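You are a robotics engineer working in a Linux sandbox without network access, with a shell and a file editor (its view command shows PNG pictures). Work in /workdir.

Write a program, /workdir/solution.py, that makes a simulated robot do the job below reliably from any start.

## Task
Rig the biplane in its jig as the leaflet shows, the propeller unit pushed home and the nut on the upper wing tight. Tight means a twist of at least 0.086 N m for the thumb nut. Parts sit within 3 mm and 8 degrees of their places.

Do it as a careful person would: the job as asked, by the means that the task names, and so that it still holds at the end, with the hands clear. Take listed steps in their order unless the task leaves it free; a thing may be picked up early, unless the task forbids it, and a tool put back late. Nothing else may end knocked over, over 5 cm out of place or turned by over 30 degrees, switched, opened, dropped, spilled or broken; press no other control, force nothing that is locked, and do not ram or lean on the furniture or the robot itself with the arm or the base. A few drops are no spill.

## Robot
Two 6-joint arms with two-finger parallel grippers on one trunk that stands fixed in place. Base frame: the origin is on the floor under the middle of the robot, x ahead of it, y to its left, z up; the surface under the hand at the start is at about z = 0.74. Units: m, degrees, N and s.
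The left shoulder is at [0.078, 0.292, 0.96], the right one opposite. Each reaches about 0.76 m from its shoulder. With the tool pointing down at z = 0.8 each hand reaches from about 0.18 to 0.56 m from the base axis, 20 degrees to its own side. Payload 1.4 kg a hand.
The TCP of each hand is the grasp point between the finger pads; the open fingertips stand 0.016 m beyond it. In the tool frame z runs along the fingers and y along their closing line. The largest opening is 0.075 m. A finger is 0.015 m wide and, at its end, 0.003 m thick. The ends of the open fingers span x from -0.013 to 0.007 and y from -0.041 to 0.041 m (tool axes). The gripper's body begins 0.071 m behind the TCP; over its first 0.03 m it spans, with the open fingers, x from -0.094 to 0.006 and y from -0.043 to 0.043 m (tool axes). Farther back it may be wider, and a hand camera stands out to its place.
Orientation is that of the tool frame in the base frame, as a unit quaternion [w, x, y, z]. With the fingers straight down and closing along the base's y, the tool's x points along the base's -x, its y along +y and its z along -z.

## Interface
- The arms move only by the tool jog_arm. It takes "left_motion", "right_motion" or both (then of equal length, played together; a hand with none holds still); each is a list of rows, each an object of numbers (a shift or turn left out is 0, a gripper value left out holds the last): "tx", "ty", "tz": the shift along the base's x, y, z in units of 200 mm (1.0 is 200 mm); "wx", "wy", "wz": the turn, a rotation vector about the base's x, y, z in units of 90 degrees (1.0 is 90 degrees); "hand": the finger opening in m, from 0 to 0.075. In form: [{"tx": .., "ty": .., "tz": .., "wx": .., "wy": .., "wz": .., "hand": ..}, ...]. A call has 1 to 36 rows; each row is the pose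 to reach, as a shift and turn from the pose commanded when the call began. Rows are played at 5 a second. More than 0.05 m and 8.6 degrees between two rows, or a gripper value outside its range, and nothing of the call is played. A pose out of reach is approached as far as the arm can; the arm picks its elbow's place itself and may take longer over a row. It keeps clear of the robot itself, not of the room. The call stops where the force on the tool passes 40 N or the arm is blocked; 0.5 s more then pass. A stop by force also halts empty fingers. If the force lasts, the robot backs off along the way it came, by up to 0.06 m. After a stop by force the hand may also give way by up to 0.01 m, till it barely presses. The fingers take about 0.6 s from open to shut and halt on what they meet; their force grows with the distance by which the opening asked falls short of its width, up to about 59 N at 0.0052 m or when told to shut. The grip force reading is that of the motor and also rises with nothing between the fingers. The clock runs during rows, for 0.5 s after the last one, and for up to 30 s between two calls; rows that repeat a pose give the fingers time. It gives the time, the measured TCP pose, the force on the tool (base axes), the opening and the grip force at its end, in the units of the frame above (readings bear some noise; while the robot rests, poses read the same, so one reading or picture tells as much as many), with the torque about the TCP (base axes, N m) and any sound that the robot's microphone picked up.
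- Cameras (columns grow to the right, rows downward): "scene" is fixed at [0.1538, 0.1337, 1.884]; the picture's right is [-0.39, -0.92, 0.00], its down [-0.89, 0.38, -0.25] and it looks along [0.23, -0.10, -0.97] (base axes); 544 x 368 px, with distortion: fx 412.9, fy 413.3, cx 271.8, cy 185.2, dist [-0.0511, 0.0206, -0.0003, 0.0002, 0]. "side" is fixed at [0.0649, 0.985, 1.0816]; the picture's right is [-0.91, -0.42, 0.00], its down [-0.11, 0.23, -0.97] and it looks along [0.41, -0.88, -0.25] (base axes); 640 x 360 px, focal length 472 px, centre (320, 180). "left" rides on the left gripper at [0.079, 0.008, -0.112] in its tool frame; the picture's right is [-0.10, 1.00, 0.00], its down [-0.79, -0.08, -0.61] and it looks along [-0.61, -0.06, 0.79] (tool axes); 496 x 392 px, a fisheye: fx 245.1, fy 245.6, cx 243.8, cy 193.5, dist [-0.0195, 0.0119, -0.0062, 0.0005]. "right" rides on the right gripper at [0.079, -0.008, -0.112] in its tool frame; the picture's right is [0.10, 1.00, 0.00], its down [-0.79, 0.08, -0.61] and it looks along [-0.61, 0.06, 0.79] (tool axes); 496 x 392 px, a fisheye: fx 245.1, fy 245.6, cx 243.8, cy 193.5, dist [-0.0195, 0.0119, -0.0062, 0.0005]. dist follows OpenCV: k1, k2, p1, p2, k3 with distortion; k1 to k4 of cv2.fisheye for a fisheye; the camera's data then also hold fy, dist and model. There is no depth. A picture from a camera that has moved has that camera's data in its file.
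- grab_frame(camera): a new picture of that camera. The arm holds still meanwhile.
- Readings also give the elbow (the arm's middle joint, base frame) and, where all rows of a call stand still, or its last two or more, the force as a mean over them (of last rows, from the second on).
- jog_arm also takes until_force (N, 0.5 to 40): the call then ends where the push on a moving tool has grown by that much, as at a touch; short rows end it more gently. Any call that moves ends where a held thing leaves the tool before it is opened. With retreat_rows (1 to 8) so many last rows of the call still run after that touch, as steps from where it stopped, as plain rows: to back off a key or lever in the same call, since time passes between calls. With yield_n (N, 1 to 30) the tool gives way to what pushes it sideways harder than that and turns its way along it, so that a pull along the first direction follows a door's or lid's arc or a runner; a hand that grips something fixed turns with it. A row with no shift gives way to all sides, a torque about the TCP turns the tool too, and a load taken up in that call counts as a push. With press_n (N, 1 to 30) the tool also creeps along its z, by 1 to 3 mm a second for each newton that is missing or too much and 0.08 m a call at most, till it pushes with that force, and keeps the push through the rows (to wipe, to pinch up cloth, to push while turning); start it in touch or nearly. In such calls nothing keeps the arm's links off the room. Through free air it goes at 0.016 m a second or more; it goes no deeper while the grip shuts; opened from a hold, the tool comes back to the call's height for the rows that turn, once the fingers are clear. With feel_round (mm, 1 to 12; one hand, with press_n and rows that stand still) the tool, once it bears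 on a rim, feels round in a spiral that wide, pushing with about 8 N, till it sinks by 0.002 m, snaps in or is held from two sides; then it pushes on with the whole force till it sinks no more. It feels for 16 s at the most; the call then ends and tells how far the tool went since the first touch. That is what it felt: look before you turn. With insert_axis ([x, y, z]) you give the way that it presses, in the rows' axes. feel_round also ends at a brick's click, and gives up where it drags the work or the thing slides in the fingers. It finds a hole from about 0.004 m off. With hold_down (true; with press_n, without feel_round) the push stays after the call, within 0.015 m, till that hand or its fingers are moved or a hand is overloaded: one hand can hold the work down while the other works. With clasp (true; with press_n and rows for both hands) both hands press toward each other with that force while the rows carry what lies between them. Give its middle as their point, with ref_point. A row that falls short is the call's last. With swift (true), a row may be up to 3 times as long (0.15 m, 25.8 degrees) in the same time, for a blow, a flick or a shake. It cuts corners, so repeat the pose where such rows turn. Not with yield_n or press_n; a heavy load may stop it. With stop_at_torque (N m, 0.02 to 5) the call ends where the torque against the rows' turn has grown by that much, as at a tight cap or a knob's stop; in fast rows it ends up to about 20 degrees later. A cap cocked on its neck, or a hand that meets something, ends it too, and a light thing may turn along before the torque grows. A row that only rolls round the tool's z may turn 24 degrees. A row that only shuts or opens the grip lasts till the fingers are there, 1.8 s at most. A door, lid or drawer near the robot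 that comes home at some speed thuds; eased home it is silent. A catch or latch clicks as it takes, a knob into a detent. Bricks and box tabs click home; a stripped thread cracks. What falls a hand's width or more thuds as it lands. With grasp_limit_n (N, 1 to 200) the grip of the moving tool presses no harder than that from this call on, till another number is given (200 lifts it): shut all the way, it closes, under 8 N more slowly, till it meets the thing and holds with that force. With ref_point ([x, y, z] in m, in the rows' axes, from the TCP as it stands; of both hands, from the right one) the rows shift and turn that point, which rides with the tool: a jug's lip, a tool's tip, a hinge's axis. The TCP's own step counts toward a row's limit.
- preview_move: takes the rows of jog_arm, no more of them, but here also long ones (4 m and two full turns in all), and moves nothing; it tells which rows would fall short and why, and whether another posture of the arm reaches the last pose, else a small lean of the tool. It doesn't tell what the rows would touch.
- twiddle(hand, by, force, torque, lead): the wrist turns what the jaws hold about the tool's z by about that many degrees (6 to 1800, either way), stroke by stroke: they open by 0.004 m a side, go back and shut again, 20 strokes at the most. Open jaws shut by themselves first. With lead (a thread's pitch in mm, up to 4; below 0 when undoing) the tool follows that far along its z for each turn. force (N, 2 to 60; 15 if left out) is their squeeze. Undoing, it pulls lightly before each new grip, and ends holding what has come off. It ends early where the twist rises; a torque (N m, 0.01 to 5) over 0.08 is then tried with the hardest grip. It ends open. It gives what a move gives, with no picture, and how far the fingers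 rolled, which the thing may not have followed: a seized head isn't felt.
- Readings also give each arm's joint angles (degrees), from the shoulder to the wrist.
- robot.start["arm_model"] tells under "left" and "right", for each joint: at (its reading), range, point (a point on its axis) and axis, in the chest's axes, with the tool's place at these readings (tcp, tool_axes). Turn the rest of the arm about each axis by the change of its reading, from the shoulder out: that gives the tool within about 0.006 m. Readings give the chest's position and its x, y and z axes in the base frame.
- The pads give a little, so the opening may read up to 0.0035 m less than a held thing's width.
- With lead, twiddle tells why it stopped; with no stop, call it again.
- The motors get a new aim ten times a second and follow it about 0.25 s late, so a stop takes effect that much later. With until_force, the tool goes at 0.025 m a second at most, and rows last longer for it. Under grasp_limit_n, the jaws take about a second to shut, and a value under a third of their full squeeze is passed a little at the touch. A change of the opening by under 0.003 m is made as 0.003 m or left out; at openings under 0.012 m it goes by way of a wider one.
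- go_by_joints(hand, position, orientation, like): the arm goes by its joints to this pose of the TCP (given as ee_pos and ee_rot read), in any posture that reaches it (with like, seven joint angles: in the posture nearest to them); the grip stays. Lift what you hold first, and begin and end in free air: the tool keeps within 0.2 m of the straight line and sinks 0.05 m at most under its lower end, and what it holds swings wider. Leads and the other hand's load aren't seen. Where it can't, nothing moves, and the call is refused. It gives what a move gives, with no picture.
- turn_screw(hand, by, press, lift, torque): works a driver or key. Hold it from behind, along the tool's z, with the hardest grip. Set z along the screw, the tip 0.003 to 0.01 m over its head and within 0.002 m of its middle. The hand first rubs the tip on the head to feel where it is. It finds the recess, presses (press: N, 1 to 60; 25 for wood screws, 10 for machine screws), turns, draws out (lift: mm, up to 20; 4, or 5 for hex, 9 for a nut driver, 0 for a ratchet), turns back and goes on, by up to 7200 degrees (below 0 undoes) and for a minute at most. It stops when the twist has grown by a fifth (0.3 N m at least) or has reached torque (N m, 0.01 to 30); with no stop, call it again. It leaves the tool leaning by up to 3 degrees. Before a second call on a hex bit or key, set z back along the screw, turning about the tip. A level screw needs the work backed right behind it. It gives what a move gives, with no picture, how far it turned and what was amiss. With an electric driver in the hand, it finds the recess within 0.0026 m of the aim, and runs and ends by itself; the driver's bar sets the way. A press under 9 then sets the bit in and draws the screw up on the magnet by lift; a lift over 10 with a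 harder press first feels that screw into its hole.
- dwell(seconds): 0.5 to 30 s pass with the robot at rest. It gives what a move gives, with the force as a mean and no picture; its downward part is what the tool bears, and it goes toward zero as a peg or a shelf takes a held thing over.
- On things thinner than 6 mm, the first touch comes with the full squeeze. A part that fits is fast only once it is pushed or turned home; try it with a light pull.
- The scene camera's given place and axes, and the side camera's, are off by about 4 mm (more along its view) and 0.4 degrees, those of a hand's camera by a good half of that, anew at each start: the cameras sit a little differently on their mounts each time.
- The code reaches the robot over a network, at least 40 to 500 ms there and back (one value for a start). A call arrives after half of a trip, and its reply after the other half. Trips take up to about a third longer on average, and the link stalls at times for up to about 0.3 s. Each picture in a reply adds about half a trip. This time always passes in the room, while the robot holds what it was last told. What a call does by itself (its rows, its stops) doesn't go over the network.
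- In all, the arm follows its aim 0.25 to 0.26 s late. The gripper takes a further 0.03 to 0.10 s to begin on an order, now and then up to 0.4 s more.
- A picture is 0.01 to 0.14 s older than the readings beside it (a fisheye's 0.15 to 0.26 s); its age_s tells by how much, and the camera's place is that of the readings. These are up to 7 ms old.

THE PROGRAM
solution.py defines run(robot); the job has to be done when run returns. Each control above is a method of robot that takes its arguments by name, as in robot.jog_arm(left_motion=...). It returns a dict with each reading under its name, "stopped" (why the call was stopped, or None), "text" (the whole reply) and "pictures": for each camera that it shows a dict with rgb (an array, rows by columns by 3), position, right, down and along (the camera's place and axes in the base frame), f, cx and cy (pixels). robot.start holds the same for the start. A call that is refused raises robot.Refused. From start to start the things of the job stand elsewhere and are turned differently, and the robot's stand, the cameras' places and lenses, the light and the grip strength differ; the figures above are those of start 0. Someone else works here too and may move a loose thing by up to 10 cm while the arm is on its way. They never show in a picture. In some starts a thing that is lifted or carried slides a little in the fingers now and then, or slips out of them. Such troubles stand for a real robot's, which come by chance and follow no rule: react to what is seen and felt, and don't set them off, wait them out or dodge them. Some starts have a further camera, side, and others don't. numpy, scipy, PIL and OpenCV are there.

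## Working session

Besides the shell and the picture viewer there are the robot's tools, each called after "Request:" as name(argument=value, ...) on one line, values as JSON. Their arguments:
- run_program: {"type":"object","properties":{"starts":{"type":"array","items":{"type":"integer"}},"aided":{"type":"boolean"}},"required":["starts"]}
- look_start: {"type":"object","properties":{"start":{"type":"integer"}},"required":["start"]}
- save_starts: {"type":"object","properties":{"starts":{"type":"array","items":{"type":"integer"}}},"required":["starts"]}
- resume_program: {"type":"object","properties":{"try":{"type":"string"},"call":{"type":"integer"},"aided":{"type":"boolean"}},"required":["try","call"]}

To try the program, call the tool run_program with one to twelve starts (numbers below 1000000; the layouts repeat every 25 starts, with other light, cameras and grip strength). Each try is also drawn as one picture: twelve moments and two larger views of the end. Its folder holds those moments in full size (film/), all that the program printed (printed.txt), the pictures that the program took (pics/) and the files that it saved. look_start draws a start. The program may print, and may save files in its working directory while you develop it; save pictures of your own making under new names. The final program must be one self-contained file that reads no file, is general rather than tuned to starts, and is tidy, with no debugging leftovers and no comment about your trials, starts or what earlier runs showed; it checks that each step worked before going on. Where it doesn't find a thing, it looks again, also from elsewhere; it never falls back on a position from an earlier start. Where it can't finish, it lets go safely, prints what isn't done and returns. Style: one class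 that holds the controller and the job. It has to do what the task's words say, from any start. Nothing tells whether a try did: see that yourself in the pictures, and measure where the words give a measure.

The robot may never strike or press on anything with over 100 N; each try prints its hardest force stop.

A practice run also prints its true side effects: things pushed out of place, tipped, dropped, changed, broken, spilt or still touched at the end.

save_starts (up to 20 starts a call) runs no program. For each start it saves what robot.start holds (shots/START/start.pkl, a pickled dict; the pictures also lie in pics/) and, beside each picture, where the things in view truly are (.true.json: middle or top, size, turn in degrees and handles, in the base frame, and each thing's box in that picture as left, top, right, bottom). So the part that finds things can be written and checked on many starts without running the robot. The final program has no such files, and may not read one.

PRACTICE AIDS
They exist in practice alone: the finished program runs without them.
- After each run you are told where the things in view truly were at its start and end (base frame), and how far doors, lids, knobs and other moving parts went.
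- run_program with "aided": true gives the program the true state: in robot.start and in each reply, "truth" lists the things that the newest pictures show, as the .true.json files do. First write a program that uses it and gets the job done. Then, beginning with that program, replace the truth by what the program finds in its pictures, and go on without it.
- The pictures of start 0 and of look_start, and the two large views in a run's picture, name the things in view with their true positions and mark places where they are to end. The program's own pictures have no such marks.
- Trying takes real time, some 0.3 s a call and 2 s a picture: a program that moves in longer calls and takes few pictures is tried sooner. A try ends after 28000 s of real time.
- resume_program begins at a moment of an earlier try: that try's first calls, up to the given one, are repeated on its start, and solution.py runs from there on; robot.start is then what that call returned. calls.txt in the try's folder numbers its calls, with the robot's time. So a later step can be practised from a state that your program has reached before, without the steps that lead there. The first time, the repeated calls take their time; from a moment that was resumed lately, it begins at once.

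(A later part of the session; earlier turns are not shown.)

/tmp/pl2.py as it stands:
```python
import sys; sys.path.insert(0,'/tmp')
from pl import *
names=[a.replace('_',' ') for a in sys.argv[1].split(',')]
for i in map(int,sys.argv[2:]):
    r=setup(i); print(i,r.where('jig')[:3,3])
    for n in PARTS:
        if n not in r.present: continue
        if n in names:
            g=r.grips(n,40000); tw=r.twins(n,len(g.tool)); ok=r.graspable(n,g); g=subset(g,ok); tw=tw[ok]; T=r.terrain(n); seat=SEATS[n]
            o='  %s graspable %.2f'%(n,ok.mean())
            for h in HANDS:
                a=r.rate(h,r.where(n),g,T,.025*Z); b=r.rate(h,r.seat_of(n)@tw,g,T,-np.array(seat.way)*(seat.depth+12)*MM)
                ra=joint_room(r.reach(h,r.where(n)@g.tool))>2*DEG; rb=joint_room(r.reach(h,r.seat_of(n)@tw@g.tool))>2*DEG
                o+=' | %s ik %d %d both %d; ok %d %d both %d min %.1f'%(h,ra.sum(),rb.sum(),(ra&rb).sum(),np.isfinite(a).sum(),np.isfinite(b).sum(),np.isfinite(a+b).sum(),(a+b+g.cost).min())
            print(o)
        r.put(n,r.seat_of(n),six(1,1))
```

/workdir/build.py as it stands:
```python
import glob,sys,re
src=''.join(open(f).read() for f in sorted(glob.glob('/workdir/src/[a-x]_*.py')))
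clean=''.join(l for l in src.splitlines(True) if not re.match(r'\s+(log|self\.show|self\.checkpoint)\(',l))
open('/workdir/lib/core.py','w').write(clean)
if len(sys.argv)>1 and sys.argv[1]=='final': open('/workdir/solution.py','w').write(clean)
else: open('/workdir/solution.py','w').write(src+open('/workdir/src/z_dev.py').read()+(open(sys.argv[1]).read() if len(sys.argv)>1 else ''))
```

```bash
cd /workdir && cat src/h_job.py src/g_nut.py
```

```text
    # ---- taking stock

    def lay_out(self, origin):
        """Expects the fixtures and the parts in their holders as they belong round a jig at this pose."""
        for name, (_, place, shift, turn) in FIXTURES.items():
            self.put(name, origin @ pose(np.array(place) * MM), six((shift, shift, 0.1), (0.02, 0.02, turn)))
        for name, part in PARTS.items():
            if part.holder:
                self.put(name, self.where(part.holder) @ pose(np.array(part.home) * MM), six((5, 5, 0.3), (1, 1, 2)))

    def find_bench(self):
        """Finds the bench and its fixtures in the scene camera's picture."""
        shot, cell = self.shoot("scene"), 0.004
        floor = np.stack(np.meshgrid(np.arange(0, 1.1, cell), np.arange(-1, 1, cell), [TABLE], indexing="ij"), -1)[:, :, 0]
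        pixels = project(shot.lens, apply(inverse(self.where("scene")), floor)).astype(np.float32)
        above = chroma(tone(cv2.remap(shot.image, pixels, None, cv2.INTER_LINEAR, borderMode=cv2.BORDER_REPLICATE))).astype(np.float32)
        patch = np.stack(np.meshgrid(np.arange(-0.2, 0.2, cell), np.arange(-0.52, 0.54, cell), [0], indexing="ij"), -1)[:, :, 0]
        results = []
        for turn in np.arange(-20, 21, 2) * DEG:
            self.lay_out(turned(Z, turn))
            hit = cast(self.bodies()[0][:len(self.present)], pose((0, 0, 6)), unit(patch.reshape(-1, 3) - 6 * Z))
            colours = np.where(np.isnan(hit.colour), PAINTS["birch"], hit.colour).reshape(patch.shape)
            _, merit, _, (j, i) = cv2.minMaxLoc(cv2.matchTemplate(above, chroma(tone(colours)).astype(np.float32), cv2.TM_CCOEFF_NORMED))
            results.append((merit, turn, floor[i, j] - patch[0, 0]))
        _, turn, place = max(results, key=lambda result: result[0])
        self.lay_out(pose(place, turn * Z))
        self.balance(shot)
        self.forget("leaflet")
        for name in sorted(self.present, key=lambda name: name != "bench"):
            self.fit(shot, [name], 0.3)
        self.balance(shot)
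        self.find_leaflet(shot)
        gauge = self.slopes("jig")[[0, 1, 5]]
        gain = self.covariance @ gauge.T @ np.linalg.inv(gauge @ self.covariance @ gauge.T)
        self.covariance = self.covariance - 0.9999 * gain @ gauge @ self.covariance
        return shot

    def find_leaflet(self, shot):
        """Finds the leaflet, which stands somewhere behind the jig, by the bench that it hides."""
        self.forget("leaflet")
        hit = self.render(shot, 3)
        usable = (hit.body == self.present.index("bench")) & ~hit.vague
        green = hit.seen @ [-0.5, 1, -0.5]
        hidden = np.clip((np.percentile(green[usable], 65) - green) / 0.1 - 1, -1, 1) * usable
        places = self.where("jig") @ pose(self.rng.uniform((0.19, -0.2, 0), (0.3, 0.2, 0), (3000, 3)), self.rng.normal(size=(3000, 1)) * 3 * DEG * Z)
        outlines = project(shot.lens, apply(inverse(self.where("scene")) @ places, self.shapes["leaflet"].corners)) / 3
        merits = []
        for corners in outlines:
            covered = cv2.fillConvexPoly(np.zeros(hit.grid, np.float32), cv2.convexHull(np.int32(16 * corners)), 1, shift=4)
            merits.append(covered.ravel() @ hidden)
        self.put("leaflet", places[np.argmax(merits)], six((6, 6, 0.1), (0.3, 0.3, 2)))
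        self.fit(shot, ["leaflet"])

    def take_stock(self):
        """Finds all things and learns the arms' errors from a few views of the fixtures."""
        for hand in HANDS:
            self.resume(hand, PARKED * [np.sign(self.arms[hand].base[1, 3]), 1, 1, 1, 1, 1])
        shot = self.find_bench()
        for name, part in PARTS.items():
            if not part.holder:
                self.search(shot, name)
                self.unsure.add(name)
        for hand in HANDS:
            self.find_fingers(self.look(hand))
        for hand, fixtures in (("left", ("jig", "rack", "jig", "rack")), ("right", ("jig", "tray", "stand", "tray"))):
            for name, far in zip(fixtures, (0.32, 0.28, 0.24, 0.22)):
                if self.view(hand, self.middle(name), [name, hand + " tool"], distances=(far, far + 0.06)):
                    self.look(hand)
            self.park(hand)
        self.surveyed = True

    # ---- the job

    def nearer(self, point):
        """The hands, the one first whose shoulder is nearer to a point."""
        return sorted(HANDS, key=lambda hand: norm(self.arms[hand].base[:3, 3] - point))

    def inspect(self, name):
        """Has a close look at where a part is believed to be.  Gives whether it is there."""
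        for attempt in range(3):
            target = self.middle(name)
            hand = next((hand for hand in self.nearer(target) if self.clear(hand) and self.view(hand, target, [name], distances=(0.15, 0.28))), None)
            if hand is None:
                return self.sees(self.look("scene"), name)
            shot = self.look(hand)
            if not self.sees(shot, name) or name in self.unsure and name not in self.fitted and not attempt:
                if not self.search(shot, name, target):
                    return False
                if (self.fit(shot, [name], 0.4) or 0) < 0.4 or norm(self.middle(name) - target) > 0.03:
                    continue
            if self.doubt(name) < 1.5 * MM:
                return True
        return self.sees(self.look(hand), name)

    def find(self, name):
        """Makes sure where a loose part lies, looking all over the bench if need be."""
        if name in self.present and self.inspect(name):
            return
        self.forget(name)
        self.unsure.add(name)
        for hand in HANDS:
            self.park(hand)
        if self.search(self.look("scene"), name) and self.inspect(name):
            return
        for y, x in itertools.product((0, -0.2, 0.2, -0.38, 0.38), (-0.06, 0.16)):
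            self.forget(name)
            target = apply(self.where("jig"), (x, y, 0))
            hand = self.nearer(target)[0]
            if self.clear(hand) and self.view(hand, target, [hand + " tool"], distances=(0.25, 0.35)):
                if self.search(self.look(hand), name) and self.inspect(name):
                    return
        raise RuntimeError(f"the {name} wasn't found")

    def move(self, name, carry):
        """Takes a part and, if it is bound for a spot, puts it there."""
        hand = HANDS[carry.hand]
        if self.take(name, carry) and carry.goal == "spot" and not self.put_down(hand):
            self.set_aside(hand)

    def fetch(self, name):
        """Gets a part into a hand with a grip that suits its seat, by way of other places or grips if need be.  Gives the hand."""
        for _ in range(10):
            hand = self.holder(name)
            if hand and self.arms[hand].grip.tries:
                return hand
            if not hand:
                self.find(name)
            carry = self.plan(name)
            if carry:
                self.move(name, carry)
            elif hand and PARTS[name].holder and self.allows(hand, self.seat_of(name) @ self.arms[hand].grip.end):
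                return hand
            elif any(self.held()):
                self.set_aside(max(HANDS, key=lambda hand: (bool(self.arms[hand].load), self.arms[hand].load != name)))
            else:
                break
        raise RuntimeError(f"the {name} couldn't be gripped")

    def fit_in(self, hand):
        """Takes the part in a hand into its seat, with the other hand's help, and lets go."""
        arm, other = self.arms[hand], OTHER[hand]
        name, seat = arm.load, SEATS[arm.load]
        tries, arm.grip.tries = arm.grip.tries, 0
        self.note_seat(hand)
        if not (self.allows(hand, self.seat_of(name) @ arm.grip.end) and self.clear(hand)
                and self.travel(hand, self.reach(hand, self.aim(hand, seat.depth + 0.012)))):
            raise RuntimeError(f"there is no way to the seat of the {name}")
        arm.grip.tries = max(tries - 1, 0)
        self.look(hand)
        self.watch(other, name)
        if not any([self.sees(shot, name) for shot in self.look_twice(hand)]):
            raise RuntimeError(f"the {name} can't be made out in the hand")
        retreat = self.guard(other, name) if len(seat.seesaw) and not self.arms[other].load else None
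        if retreat is not None and self.doubt(name, seat.on) > 2 * MM:
            self.lift(other, retreat)
            self.watch(other, name)
            retreat = None
        self.checkpoint("ready " + name)
        if self.insert(hand):
            self.checkpoint("inserted " + name)
            self.let_go(hand, six(1, 1.5))
        else:
            self.slide(hand, self.aim(hand, seat.depth + 0.015))
        if retreat is not None:
            self.lift(other, retreat)
        if arm.load:
            raise RuntimeError(f"the {name} didn't go in")

    def mount(self, name):
        """Fits a part and checks that it is home."""
        hand = self.fetch(name)
        self.fit_in(hand)
        self.fitted.append(name)
        if not self.confirm(name, self.look_twice(hand)):
            raise RuntimeError(f"the {name} isn't home")
        self.unsure.discard(name)
        if name == "propeller":
            self.push_home()
        if not self.is_level(1.5 * MM):
            raise RuntimeError("the plane doesn't rest in its jig")
        self.checkpoint("fitted " + name)

    def confirm(self, name, shots):
        """Whether some pictures or a closer look show a fitted part at home.  If not, it counts as loose again."""
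        self.show(name, "confirm " + name)
        home = any(self.sees(shot, name) for shot in shots) and self.is_home(name) or self.inspect(name) and self.is_home(name, 1.5 * MM)
        if home:
            self.put(name, self.where(name), six(0.2, 0.3), SEATS[name].on)
        else:
            self.show(name, "DISPLACED " + name)
            self.fitted.remove(name)
            self.put(name, self.where(name), six(1, 1.5))
        return home

    def push_home(self):
        """Presses on the propeller's spinner till the cowling is at the nose."""
        for _ in range(3):
            if self.press("propeller", SPINNER, 15) and self.inspect("propeller") and self.is_within("propeller", 1.3 * MM):
                return
            self.show("propeller", "pressed")
        if not self.is_within("propeller", 2 * MM):
            raise RuntimeError("the propeller isn't pushed home")

    def make_room(self):
        """Looks up the parts whose places are in doubt, and moves those that would be in the way later on, or out of reach."""
        for name in [name for name in PARTS if name in self.unsure and name not in self.fitted + self.held()]:
            for _ in range(4):
                self.find(name)
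                carry = None if PARTS[name].holder else self.plan(name, early=True)
                if carry is None or carry.goal != "spot":
                    break
                self.move(name, carry)
            self.unsure.discard(name)

    def review(self):
        """Checks those fitted parts that could still be put right.  Gives whether all are home."""
        for hand in HANDS:
            if not self.park(hand):
                self.lift(hand)
        shots = [self.look(hand) for hand in HANDS if self.clear(hand) and self.view(hand, self.mouth("pylon"), self.fitted, distances=(0.22, 0.32))]
        count = len(self.fitted)
        for name in reversed(PARTS):
            if name in self.fitted and LOCKS.get(name) not in self.fitted and not (self.tight and name == "nut"):
                self.confirm(name, shots)
        return len(self.fitted) == count

    def carry_on(self, upset):
        """Does what is left of the job, after a check of the plane if something has gone wrong."""
        if not self.surveyed:
            self.take_stock()
            self.checkpoint("stock")
        if upset and self.fitted:
            self.review()
        for hand, arm in self.arms.items():
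            if arm.load and not arm.grip.tries and not PARTS[arm.load].holder:
                self.set_aside(hand)
        for name in PARTS:
            if name not in self.fitted:
                self.make_room()
                self.mount(name)
        if not self.tight:
            self.tighten()
            self.checkpoint("tight")
        if not self.review():
            raise RuntimeError("a part has left its place")
        if not self.is_within("propeller", 1.3 * MM):
            self.push_home()

    def work(self):
        """Does the job, going on after mishaps, and leaves the hands empty and clear."""
        troubles = []
        while len(troubles) < 14 and not (troubles and troubles.count(troubles[-1]) > 4):
            try:
                self.carry_on(bool(troubles))
                break
            except (RuntimeError, ValueError, self.robot.Refused) as trouble:
                log("TROUBLE", trouble if isinstance(trouble, RuntimeError) else traceback.format_exc())
                self.checkpoint("trouble")
                troubles.append(str(trouble))
        else:
            print("Not done:", ", ".join([f"{name} not fitted" for name in PARTS if name not in self.fitted] + ["nut not tight"] * (not self.tight) + troubles[-1:]))
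        for hand in HANDS:
            self.put_away(hand)

    def put_away(self, hand):
        """Empties a hand and takes it clear of the work."""
        with contextlib.suppress(RuntimeError, ValueError, self.robot.Refused):
            if self.arms[hand].load:
                self.set_aside(hand)
        with contextlib.suppress(RuntimeError, ValueError, self.robot.Refused):
            if self.arms[hand].load:
                over = apply(self.where("jig"), (-0.06, 0.18 * np.sign(self.arms[hand].base[1, 3]), 0.15)) - self.middle(self.arms[hand].load)
                self.travel(hand, self.reach(hand, pose(over) @ self.where(hand + " tool")))
                self.slide(hand, pose((2 * MM - self.clearance(self.arms[hand].load)) * Z) @ self.where(hand + " tool"))
                self.let_go(hand, six(3, 7))
        with contextlib.suppress(RuntimeError, ValueError, self.robot.Refused):
            if not self.park(hand):
                self.lift(hand)
                self.park(hand)


def run(robot):
    Rigger(robot).work()

    # ---- the nut

    def stroke(self, hand, tool, posture):
        """Postures that turn the tool clockwise round the stud, to both sides of a pose, by the turret and the wrist alone;
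        the other joints stay as in a given posture.  Gives them and how far they make the tool tilt or rise."""
        seat, used = self.seat_of("nut"), [0, 3, 4, 5]
        about = lever(apply(seat, NUT_GRIP))
        goals, weights = seat @ turned(Z, np.linspace(0.5, -0.5, 9) * STROKE) @ tool, np.diag([1, 1, 0.1, 0.005, 0.005, 0.03]) @ about
        path = self.reach(hand, goals)
        path[:, 3] += (path[:, 1:3] - posture[1:3]).sum(1)
        path[:, 1:3] = posture[1:3]
        for _ in range(4):
            frames = self.frames(hand, path)
            misses = np.array([lever(-place[:3, 3]) @ difference(goal, place) for goal, place in zip(goals, frames[:, 6])])
            path[:, used] += (np.linalg.pinv((weights @ screws(frames))[..., used]) @ (misses @ weights.T)[..., None])[..., 0]
        return path, norm(misses @ about.T * [1, 1, 1, 0.03, 0.03, 0.03]).max()

    def stance(self):
        """Chooses a hand and its pose, relative to the nut's seat, at the middle of the turning strokes."""
        seat, terrain, choices = self.seat_of("nut"), self.terrain("nut"), []
        for hand, lean, side in itertools.product(HANDS, np.arange(10, 50, 4) * DEG, np.arange(-30, 31, 15) * DEG):
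            x, y, _ = -apply(inverse(seat), self.arms[hand].base[:3, 3])
            beyond = (NUT_GRIP[2] + THREAD - 2.5 * MM - 8 * MM * np.sin(lean)) / np.cos(lean)
            tool = pose(NUT_GRIP) @ turned(Z, np.arctan2(y, x) + side) @ turned(Y, np.pi - lean) @ pose((1 * MM, 0, beyond - 16 * MM))
            q = self.reach(hand, seat @ turned(Z, np.array([-0.35, 0, 0.35]) * STROKE) @ tool)
            if joint_room(q).min() > 2 * DEG:
                path, wobble = self.stroke(hand, tool, q.mean(0))
                if joint_room(path).min() > 4 * DEG and self.fits(hand, path, terrain, 4 * MM, NUT_OPENING, False, 0.5 * MM).all():
                    choices.append((wobble + 0.1 * MM * max(12 - joint_room(q).min() / DEG, 0), hand, tool, q.mean(0)))
        if not choices:
            raise RuntimeError("the nut is out of reach")
        return min(choices, key=lambda choice: choice[0])[1:]

    def turn_nut(self, hand, tool, squeeze, steps):
        """Gives the nut a stroke or its first steps.  The fingers slip before the thread is harmed.  Gives the twist met."""
        arm = self.arms[hand]
        self.loosen("nut", six(0.3, 0.5))
        self.look(hand)
        seat = self.seat_of("nut")
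        for _ in range(6):
            path = self.stroke(hand, tool, arm.q)[0][:steps + 1]
            goal = self.frames(hand, path[0])[6]
            goal[2, 3] = (seat @ tool)[2, 3]
            if self.correct(hand, goal, np.diag([1, 1, 0.55, 0, 0, 0]) @ lever(apply(seat, NUT_GRIP)), 1.3 * MM, (0, 2, 3, 4)):
                break
        self.send(hand, [arm.command] * 6, 0, grasp_limit_n=squeeze)
        held = arm.width > 0.016 and self.glide(hand, path[1:], learn=False) and arm.width > 0.016
        twist = (STIFFNESS * (path[-1] - arm.q)) @ (path[-1] - path[-2]) / (STROKE / 8)
        log("stroke %d twist %.3f" % (squeeze, twist), "width %.1f" % (arm.width / MM), "nut", self.gaps("nut")[0] / MM, "tip", apply(inverse(seat) @ self.where(hand + " tool"), FINGERTIP.mean(0)) / MM)
        self.send(hand, [arm.q + arm.bias] * 2, NUT_OPENING)
        if not held:
            self.lift(hand)
            raise RuntimeError("the fingers lost the nut")
        self.glide(hand, path[-2::-1])
        return twist

    def tighten(self):
        """Runs the nut down its stud till it resists, and then gives it a short, firm stroke."""
        hand, tool, posture = self.stance()
        log("stance", hand, posture / DEG)
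        if not self.clear(hand) or not self.travel(hand, self.reach(hand, pose(0.03 * Z) @ self.frames(hand, self.stroke(hand, tool, posture)[0][0])[6]), NUT_OPENING):
            raise RuntimeError("there is no way to the nut")
        self.look(hand)
        self.settle(hand, self.frames(hand, self.stroke(hand, tool, posture)[0][0])[6], 1.2 * MM)
        self.checkpoint("stance")
        snug = False
        for count in range(45):
            twist = self.turn_nut(hand, tool, 24 + count // 10, 3) if snug else self.turn_nut(hand, tool, 16 + count // 10, 8)
            self.tight = snug and twist > 0.13 and self.height("nut") < 1.8 * MM - THREAD
            if self.tight:
                break
            snug = twist > 0.085
        self.lift(hand)
        if not self.tight:
            raise RuntimeError("the nut isn't tight")
```

```bash
cd /workdir && cat tools/gd.py tools/pl2.py tools/pl.py; cat src/d_kit.py
```

```text
"""gd.py part layouts... : plan, hover, and find a guard (offline)"""
import sys; sys.path.insert(0,'/workdir/tools')
from pl import *
n=sys.argv[1].replace('_',' ')
for i in map(int,sys.argv[2:]):
    r=setup(i); t=time.time(); o=[]
    for k in list(PARTS)[:list(PARTS).index(n)]: fitted(r,k)
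    for h in HANDS: r.arms[h].q=PARKED*[np.sign(r.arms[h].base[1,3]),1,1,1,1,1]
    for k in range(5):
        p=r.plan(n); o.append(show(r,n,p))
        if p is None or p.goal=='seat': break
        drop(r,n,p)
    if p is None or p.goal!='seat': print(i,o); continue
    h=HANDS[p.hand]; a=r.arms[h]; g=r.holder(n)
    if g: r.arms[g].load=None; r.arms[g].q=PARKED*[np.sign(r.arms[g].base[1,3]),1,1,1,1,1]
    hov=pose((SEATS[n].depth+.012)*Z)@p.end
    a.q=r.reach(h,hov@p.tool); a.load=n; a.width=p.width; r.put(n,hov@inverse(p.twin),six(1,1),h+' tool')
    a.grip=Bag(end=inverse(r.seat_of(n))@p.end@inverse(p.twin)); r.note_seat(h)
    o.append('q%s'%np.round(a.q/DEG).astype(int))
    last={}
    r.travel=lambda hand,q,*a: last.update(q=q) or True
    r.look=lambda *a: None
    r.settle=lambda hand,goal,tol: last.update(goal=goal)
    od=r.doubts_from
    def df(hand,ps,*a):
        last['n']=len(ps); return od(hand,ps,*a)
    r.doubts_from=df
    ret=r.guard(OTHER[h],n)
    if ret is None: o.append('NO GUARD')
    else:
        m=inverse(r.where(SEATS[n].on))@last['goal']
        o.append('guard n%d at %s z%s x%s q%s'%(last['n'],np.round(m[:3,3]/MM).astype(int),np.round(m[:3,2],2),np.round(m[:3,0],1),np.round(last['q']/DEG).astype(int)))
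    print(i,np.round(r.where('jig')[:2,3],2),' | '.join(o),'%.0fs'%(time.time()-t),flush=True)
"""pl2.py part[,part] layouts... : plans for some parts only, the earlier ones taken as fitted"""
import sys; sys.path.insert(0,'/workdir/tools')
from pl import *
names=sys.argv[1].replace('_',' ').split(',')
for i in map(int,sys.argv[2:]):
    r=setup(i); t=time.time(); o=[]
    for n in PARTS:
        if n in names:
          for k in range(4):
            p=r.plan(n); o.append(show(r,n,p)+('' if p is None else ' %s w%.0f'%(np.round(p.centre/MM).astype(int),p.width/MM)+(' j3 %.0f'%(r.reach(HANDS[p.hand],pose(.016*Z)@p.end@p.tool)[2]/DEG+57))*(p.goal=='seat')))
            if p is None or p.goal=='seat': break
            drop(r,n,p)
        fitted(r,n)
    print(i,np.round(r.where('jig')[:2,3],2),'|'.join(o),'%.0fs'%(time.time()-t),flush=True)
import sys; sys.path.insert(0,'/workdir/lib')
from dbg import *
from truths import truth
def setup(i):
    r=Rigger(Still(i)); shot=r.find_bench(); tr=truth(i); f=tr['tail fin']['centre']; J=np.array([f[0]-.077,f[1]+.401,.74])
    ok=r.search(shot,'fuselage'); F=r.where('fuselage'); L=inverse(r.where('jig'))@r.where('leaflet'); L[0,3]=min(L[0,3],.26)
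    r.lay_out(pose(J)); r.put('leaflet',pose(J)@L,six(1,1))
    for n,k in(('fuselage','fuselage'),('propeller','propeller unit'),('pylon','wing pylon'),('nut','thumb nut')):
        t=tr[k]; m=turned(Z,(t['yaw']+90)*DEG)
        if n=='fuselage' and ok: m=F
        elif t['tilt']>60: m=m@turned(X,90*DEG)
        m[:3,3]=t['centre']-m[:3,:3]@r.shapes[n].middle
        if n=='fuselage' and ok: m[:3,3]=F[:3,3]; m[:2,3]+=(t['centre']-apply(F,r.shapes[n].middle))[:2]
        r.put(n,m,six(1,1))
    return r
def drop(r,n,p):
    if p.goal=='hand':
        h=HANDS[p.hand]; g=r.holder(n)
        if g: r.arms[g].q=p.meeting; r.arms[g].load=None
        a=r.arms[h]; a.q=r.reach(h,r.where(n)@p.tool); a.load=n; a.width=p.width; r.put(n,r.where(n)@inverse(p.twin),six(1,1),h+' tool'); return
    m=p.end.copy()
    if PARTS[n].slack:
        m=m@inverse(p.twin); mid=apply(m,r.shapes[n].middle); ups=[unit(np.array(u,float)) for u in PARTS[n].ups if u is PARTS[n].ups[0] or np.dot(u,PARTS[n].ups[0])<.5]; ups+=[np.cross(Z,X)*np.cos(a)+X*np.sin(a) for a in np.arange(0,6.28,.05 if n=='nut' else 1.5708)]*(n in('nut','pylon')); m=upright(m[:3,:3]@max(ups,key=lambda u:m[2,:3]@u))@m; m[:3,3]+=mid-apply(m,r.shapes[n].middle)
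        P=apply(m,r.shapes[n].skin); m[2,3]+=(height_at(r.terrain(n),P)-P[:,2]).max()
    r.put(n,m,six(1,1))
def fitted(r,n):
    for a in r.arms.values(): a.load=None; a.width=OPEN
    r.put(n,r.seat_of(n),six(1,1)); r.fitted.append(n)
def show(r,n,p):
    if p is None: return '%s NONE'%n[:3]
    t=p.end@p.tool
    return '%s %s%s %.0f L%.0f'%(n[:3],'lr'[p.hand],''if p.goal=='seat' else '>'+p.goal.upper(),p.total,np.degrees(np.arccos(-t[2,2])))
if __name__=='__main__':
  for i in map(int,sys.argv[1:]):
    r=setup(i); t=time.time(); o=[]
    for n in('fuselage','propeller','pylon','nut'):
      for k in range(4):
        p=r.plan(n,True)
        if p is None or p.goal=='spot': o.append('early '+show(r,n,p))
        if p and p.goal=='spot': drop(r,n,p)
        else: break
    for n in PARTS:
        for k in range(3):
            p=r.plan(n); o.append(show(r,n,p))
            if p is None or p.goal=='seat': break
            drop(r,n,p)
        fitted(r,n)
    print(i,'|'.join(o),'%.0fs'%(time.time()-t),flush=True)
# --------------------------------------------------------------------- kit

# Where the things are laid out, in mm from the jig, and how loosely (mm, degrees).
FIXTURES = dict(
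    jig=(jig, (0, 0, 0), 8, 1), bench=(bench, (0, 0, 0), 8, 1), rack=(rack, (-70, 305, 0), 8, 1), stand=(stand, (13, -215, 0), 8, 1),
    tray=(tray, (72, -365, 0), 8, 1), leaflet=(leaflet, (245, -20, 0), 25, 3))


def site(centre, spread, yaw, width, slant=0, cost=0, count=2, roll=0):
    """Where a part can be gripped (mm), how the closing line is turned from y and how far it may slant about y (degrees)."""
    return centre, spread, yaw, count, width, slant, cost, roll


def part(model, paint, ups, sites, symmetry=(Z, 1, False), slack=0, holder=None, home=None):
    """A part: the ways it lies, its grips, its symmetry (axis, count, whether it flips), the tilt that it shrugs off, its holder."""
    return Bag(model=model, paint=paint, ups=ups, sites=sites, symmetry=symmetry, slack=slack, holder=holder, home=home)


def seat(on, at, depth, keys, way=-Z, slack=0, play=0.35, rest=0.8, gate=None, seesaw=()):
    """A part's seat: on what and where it is, how deep the way in goes, the points that have to meet their mates, the tilt
    that it bears, how well they have to be lined up, how far short of home it should be and has to be when it is let go (mm)
    and, if a push there tips the plane, the pivot and two corners of each patch where that can be stopped."""
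    return Bag(on=on, at=np.array(at) * MM, depth=depth * MM, keys=np.array(keys) * MM, way=way, slack=slack, play=play * MM,
               rest=rest * MM, gate=(gate or depth - 2) * MM, seesaw=np.array(seesaw) * MM)


WING_SITES = [site((0, 0, 2), (0, 85, 0), 90, 52, 12)] * 3 + [site((0, 0, 3.3), (0, 85, 0), 90, 52, cost=1)]
STRUT_SITES = [site((0, 0, 47), (3, 0, 8), 0, 3)] * 2 + [site((0, 0, 32), (2, 0, 8), 0, 3, cost=0.5), site((0, 0, 10), (2, 0, 4), 0, 3),
                                                          site((0, 0, 33), (0, 3, 6), 90, 12, cost=3)]
PARTS = {
    "lower wing": part(lower_wing, "red", [Z, -Z], WING_SITES, holder="rack", home=(0, 0, 14.8)),
    "fuselage": part(fuselage, "blue", [(-0.203, 0, 0.979), Z, (0, 0.94, 0.3), (0, -0.94, 0.3)],
                     [site((-5, 0, 18), (40, 0, 6), 0, 26)] * 3 + [site((97, 0, 18), (22, 0, 3), 0, 15.6, cost=2)], slack=12),
    "tailplane": part(tailplane, "red", [Z, -Z], [site((0, 0, 1.5), (0, 16, 0), 90, 38, 10), site((0, 0, 3.3), (0, 14, 0), 90, 38, cost=1)] * 2
                      + [site((3, i * 38, 1.5), (6, 8, 0), 0, 3, roll=k * 90) for i in BOTH for k in BOTH],
                      holder="rack", home=(162, 0, 14.8)),
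    "fin": part(fin, "cream", [Y, -Y], [site((4, 0, 35), (7, 0, 9), 0, 3)] * 2
                + [site((0, 0, 10), (2, 0, 5), 0, 3), site((5, 0, 27), (0, 3, 5), 90, 28.5, 13, 3)],
                holder="tray", home=(0, -36, 5)),
    "propeller": part(propeller, "orange", [Z, -Z], [site((-10, 0, 1), (4, 0, 5), 0, 22)], (X, 2, False), 12),
    "pylon": part(pylon, "birch", [Z, Y, X], [site((0, 0, 11), (10, 0, 7), 0, 12), site((0, 0, 11), (0, 3, 7), 90, 34, cost=1),
                                              site((0, 0, 11), (8, 2, 0), 0, 22, cost=1, roll=90)], (Z, 2, True), 14),
    "left strut": part(strut, "walnut", [Y], STRUT_SITES, (Z, 2, False), holder="tray", home=(0, 36, 5)),
    "right strut": part(strut, "walnut", [Y], STRUT_SITES, (Z, 2, False), holder="tray", home=(0, 0, 5)),
    "upper wing": part(upper_wing, "cream", [Z, -Z], WING_SITES, holder="rack", home=(82, 0, 14.8)),
    "nut": part(nut, "yellow", [Z, Y, -Z], [site((0, 0, 8.2), (0, 0, 3), 0, 19.6, count=120)] * 3 + [site((0, 0, 6.4), (2, 2, 0), 0, 12.8, 0, 1, 120, 90)],
                (Z, 120, False), 25),
}
TAIL_SEESAW = [(80, 0, 10), (-48, -3, 28), (38, 3, 28)]
WING_SEESAW = np.array([(-2, 60, 0), (-16, -70, 4), (16, -25, 4), (-42, -6, 32), (-30, 6, 32), (26, -6, 32), (38, 6, 32),
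                        (-20.5, 112, 0), (-20, 128, 0), (-18, 131, 0), (14, 132.5, 0)])
SEATS = {
    "lower wing": seat("jig", (0, 0, 44.8), 7.8, [(-12, -55, 0), (-12, 55, 0)]),
    "fuselage": seat("lower wing", (0, 0, 4), 5, [(-26, 0, -5), (60, 0, 5)]),
    "tailplane": seat("fuselage", (116, 0, 24), 4.2, [(-13, 0, 0), (13, 0, 0)], slack=3, seesaw=TAIL_SEESAW),
    "fin": seat("fuselage", (116, 0, 14.7), 12.3, [(-6, 0, 0), (6, 0, 0)], gate=7, seesaw=TAIL_SEESAW),
    "propeller": seat("fuselage", (-57.9, 0, 12.4), 14, [(14, -6, 0), (14, 6, 0)], X, play=0.6, rest=4.5, gate=9),
    "pylon": seat("fuselage", (-4, 0, 28), 35, [(-9, 0, 0), (9, 0, 0)]),
    "left strut": seat("lower wing", (-2, 96, 0), 11, [(-7, 0, 0), (7, 0, 0)], seesaw=WING_SEESAW),
    "right strut": seat("lower wing", (-2, -96, 0), 11, [(-7, 0, 0), (7, 0, 0)], seesaw=WING_SEESAW * (1, -1, 1)),
    "upper wing": seat("fuselage", (-4, 0, 50), 13, [(-9, 0, 0), (9, 0, 0), (0, -60, 0), (0, 60, 0)]),
    "nut": seat("fuselage", (-13, 0, 58.8), 4.2, [(0, 0, 0)]),
}
# The two parts that carry all others, and the parts that are locked in by a later one.
PLANE = ("lower wing", "fuselage")
LOCKS = {"fuselage": "upper wing", "tailplane": "fin", "pylon": "upper wing", "left strut": "upper wing", "right strut": "upper wing", "upper wing": "nut"}
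TABLE, OPEN, SQUEEZE, PASS, TRIES = 0.74, 0.075, 30, 2, 3
SPINNER, PAD = -34 * MM * X, 8 * MM * Z
# The nut's seat is where its thread takes; from there it is turned down onto the wing.
THREAD, NUT_GRIP, NUT_OPENING, STROKE = 4.8 * MM, 5.8 * MM * Z, 0.032, 110 * DEG
PARKED = np.array([25, -25, 30, 80, 0, 0]) * DEG
DRIFT = np.array([0.08, 0.08, 0.1, 0.2, 0.2, 0.2]) * DEG


def mismatch(seen, expected):
    """How badly tones seen fit tones expected, allowing for light and shade."""
    miss = seen - expected
    return (norm(chroma(miss)) / (0.13 + 0.22 * norm(chroma(expected))))**2 + (miss.mean(-1) / 0.55)**2
```

```bash
cd /workdir && export OMP_NUM_THREADS=1 OPENBLAS_NUM_THREADS=1; rm -f resume.txt; python3 build.py; (timeout 500 python3 tools/gd.py right_strut 0 1 7 16 > /tmp/g1.txt 2>&1; timeout 200 python3 tools/gd.py fin 0 7 16 >> /tmp/g1.txt 2>&1) & (timeout 500 python3 tools/gd.py left_strut 0 7 16 > /tmp/g2.txt 2>&1;  timeout 300 python3 tools/pl2.py propeller 1 7 18 11 19 >> /tmp/g2.txt 2>&1); wait; cat /tmp/g1.txt /tmp/g2.txt
```

```text
0 [0.46 0.12] rig r 0 L27 | q[ 41  46 -22  44 -17  38] | guard n40 at [-22  42  21] z[ 0.75 -0.05 -0.66] x[-0.6 -0.6 -0.6] q[-21  17  49 -26  13 -49] 3s
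1 [0.42 0.02] rig r 0 L2 | q[ 29  45 -23  68   1  29] | guard n40 at [ 4 40 23] z[ 0.5  -0.16 -0.85] x[-0.8 -0.4 -0.4] q[-33  25  25   8   8 -52] 3s
7 [ 0.42 -0.08] rig r 0 L1 | q[17 35 -5 58  0 17] | guard n40 at [-15  33  22] z[ 0.64 -0.28 -0.72] x[-0.8 -0.4 -0.5] q[-47  30  24  -8  16 -60] 3s
16 [ 0.52 -0.03] rig r 1 L18 | q[ 21  43 -19  48  -6  20] | guard n40 at [34 11 50] z[ 0.42 -0.36 -0.83] x[-0.9 -0.4 -0.3] q[-28  53 -29  31  -7 -48] 3s
0 [0.46 0.12] fin r 8 L60 | q[ 47  64 -46  20 -39  28] | guard n17 at [25 17 39] z[ 0.33 -0.89 -0.3 ] x[-0.9 -0.3 -0.2] q[ -1  44  21 -25 -63 -38] 6s
7 [ 0.42 -0.08] fin r 0 L20 | q[ 25  53 -39  56  -8  24] | guard n40 at [-45  14  42] z[ 0.12 -0.93 -0.35] x[ 0.4  0.4 -0.9] q[-40  31  39 -45 -39  41] 2s
16 [ 0.52 -0.03] fin r 1 L48 | q[ 29  56 -34  22 -22  20] | guard n40 at [-58   8  40] z[ 0.57 -0.78 -0.28] x[ 0.6  0.6 -0.5] q[-39  39  41 -65 -14  63] 3s
0 [0.46 0.12] lef r 3 L70 | q[ 64  67 -44  14 -58  35] | guard n40 at [ 10 145  -4] z[ 0.2  -0.86 -0.48] x[-1.  -0.2 -0.1] q[ 19  61 -12  50 -61  17] 5s
7 [ 0.42 -0.08] lef r 0 L10 | q[ 40  48 -29  61  -7  40] | guard n40 at [ 14 146  -2] z[ 0.05 -0.87 -0.5 ] x[-1.  -0.  -0.1] q[ -9  49  14   5 -58 -20] 2s
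16 [ 0.52 -0.03] lef r 1 L41 | q[ 44  52 -30  34 -27  36] | guard n40 at [  5 146  -5] z[ 0.33 -0.82 -0.46] x[-0.9 -0.3 -0.1] q[ -1  53  11 -13 -55 -35] 3s
1 [0.42 0.02] pro r 4 L10 [-12   0   6] w22 j3 51 3s
7 [ 0.42 -0.08] pro r 4 L13 [-13   0   6] w22 j3 76 4s
18 [0.42 0.12] pro r>SPOT 43 L1 [-12   0   1] w22|pro l>SPOT 43 L3 [-12   0   3] w22|pro l>SPOT 44 L1 [-8  0  5] w22|pro l 8 L13 [-14   0   6] w22 j3 81 40s
11 [0.42 0.02] pro r 4 L11 [-12   0   6] w22 j3 52 4s
19 [0.42 0.06] pro r 6 L11 [-12   0   6] w22 j3 36 9s
```

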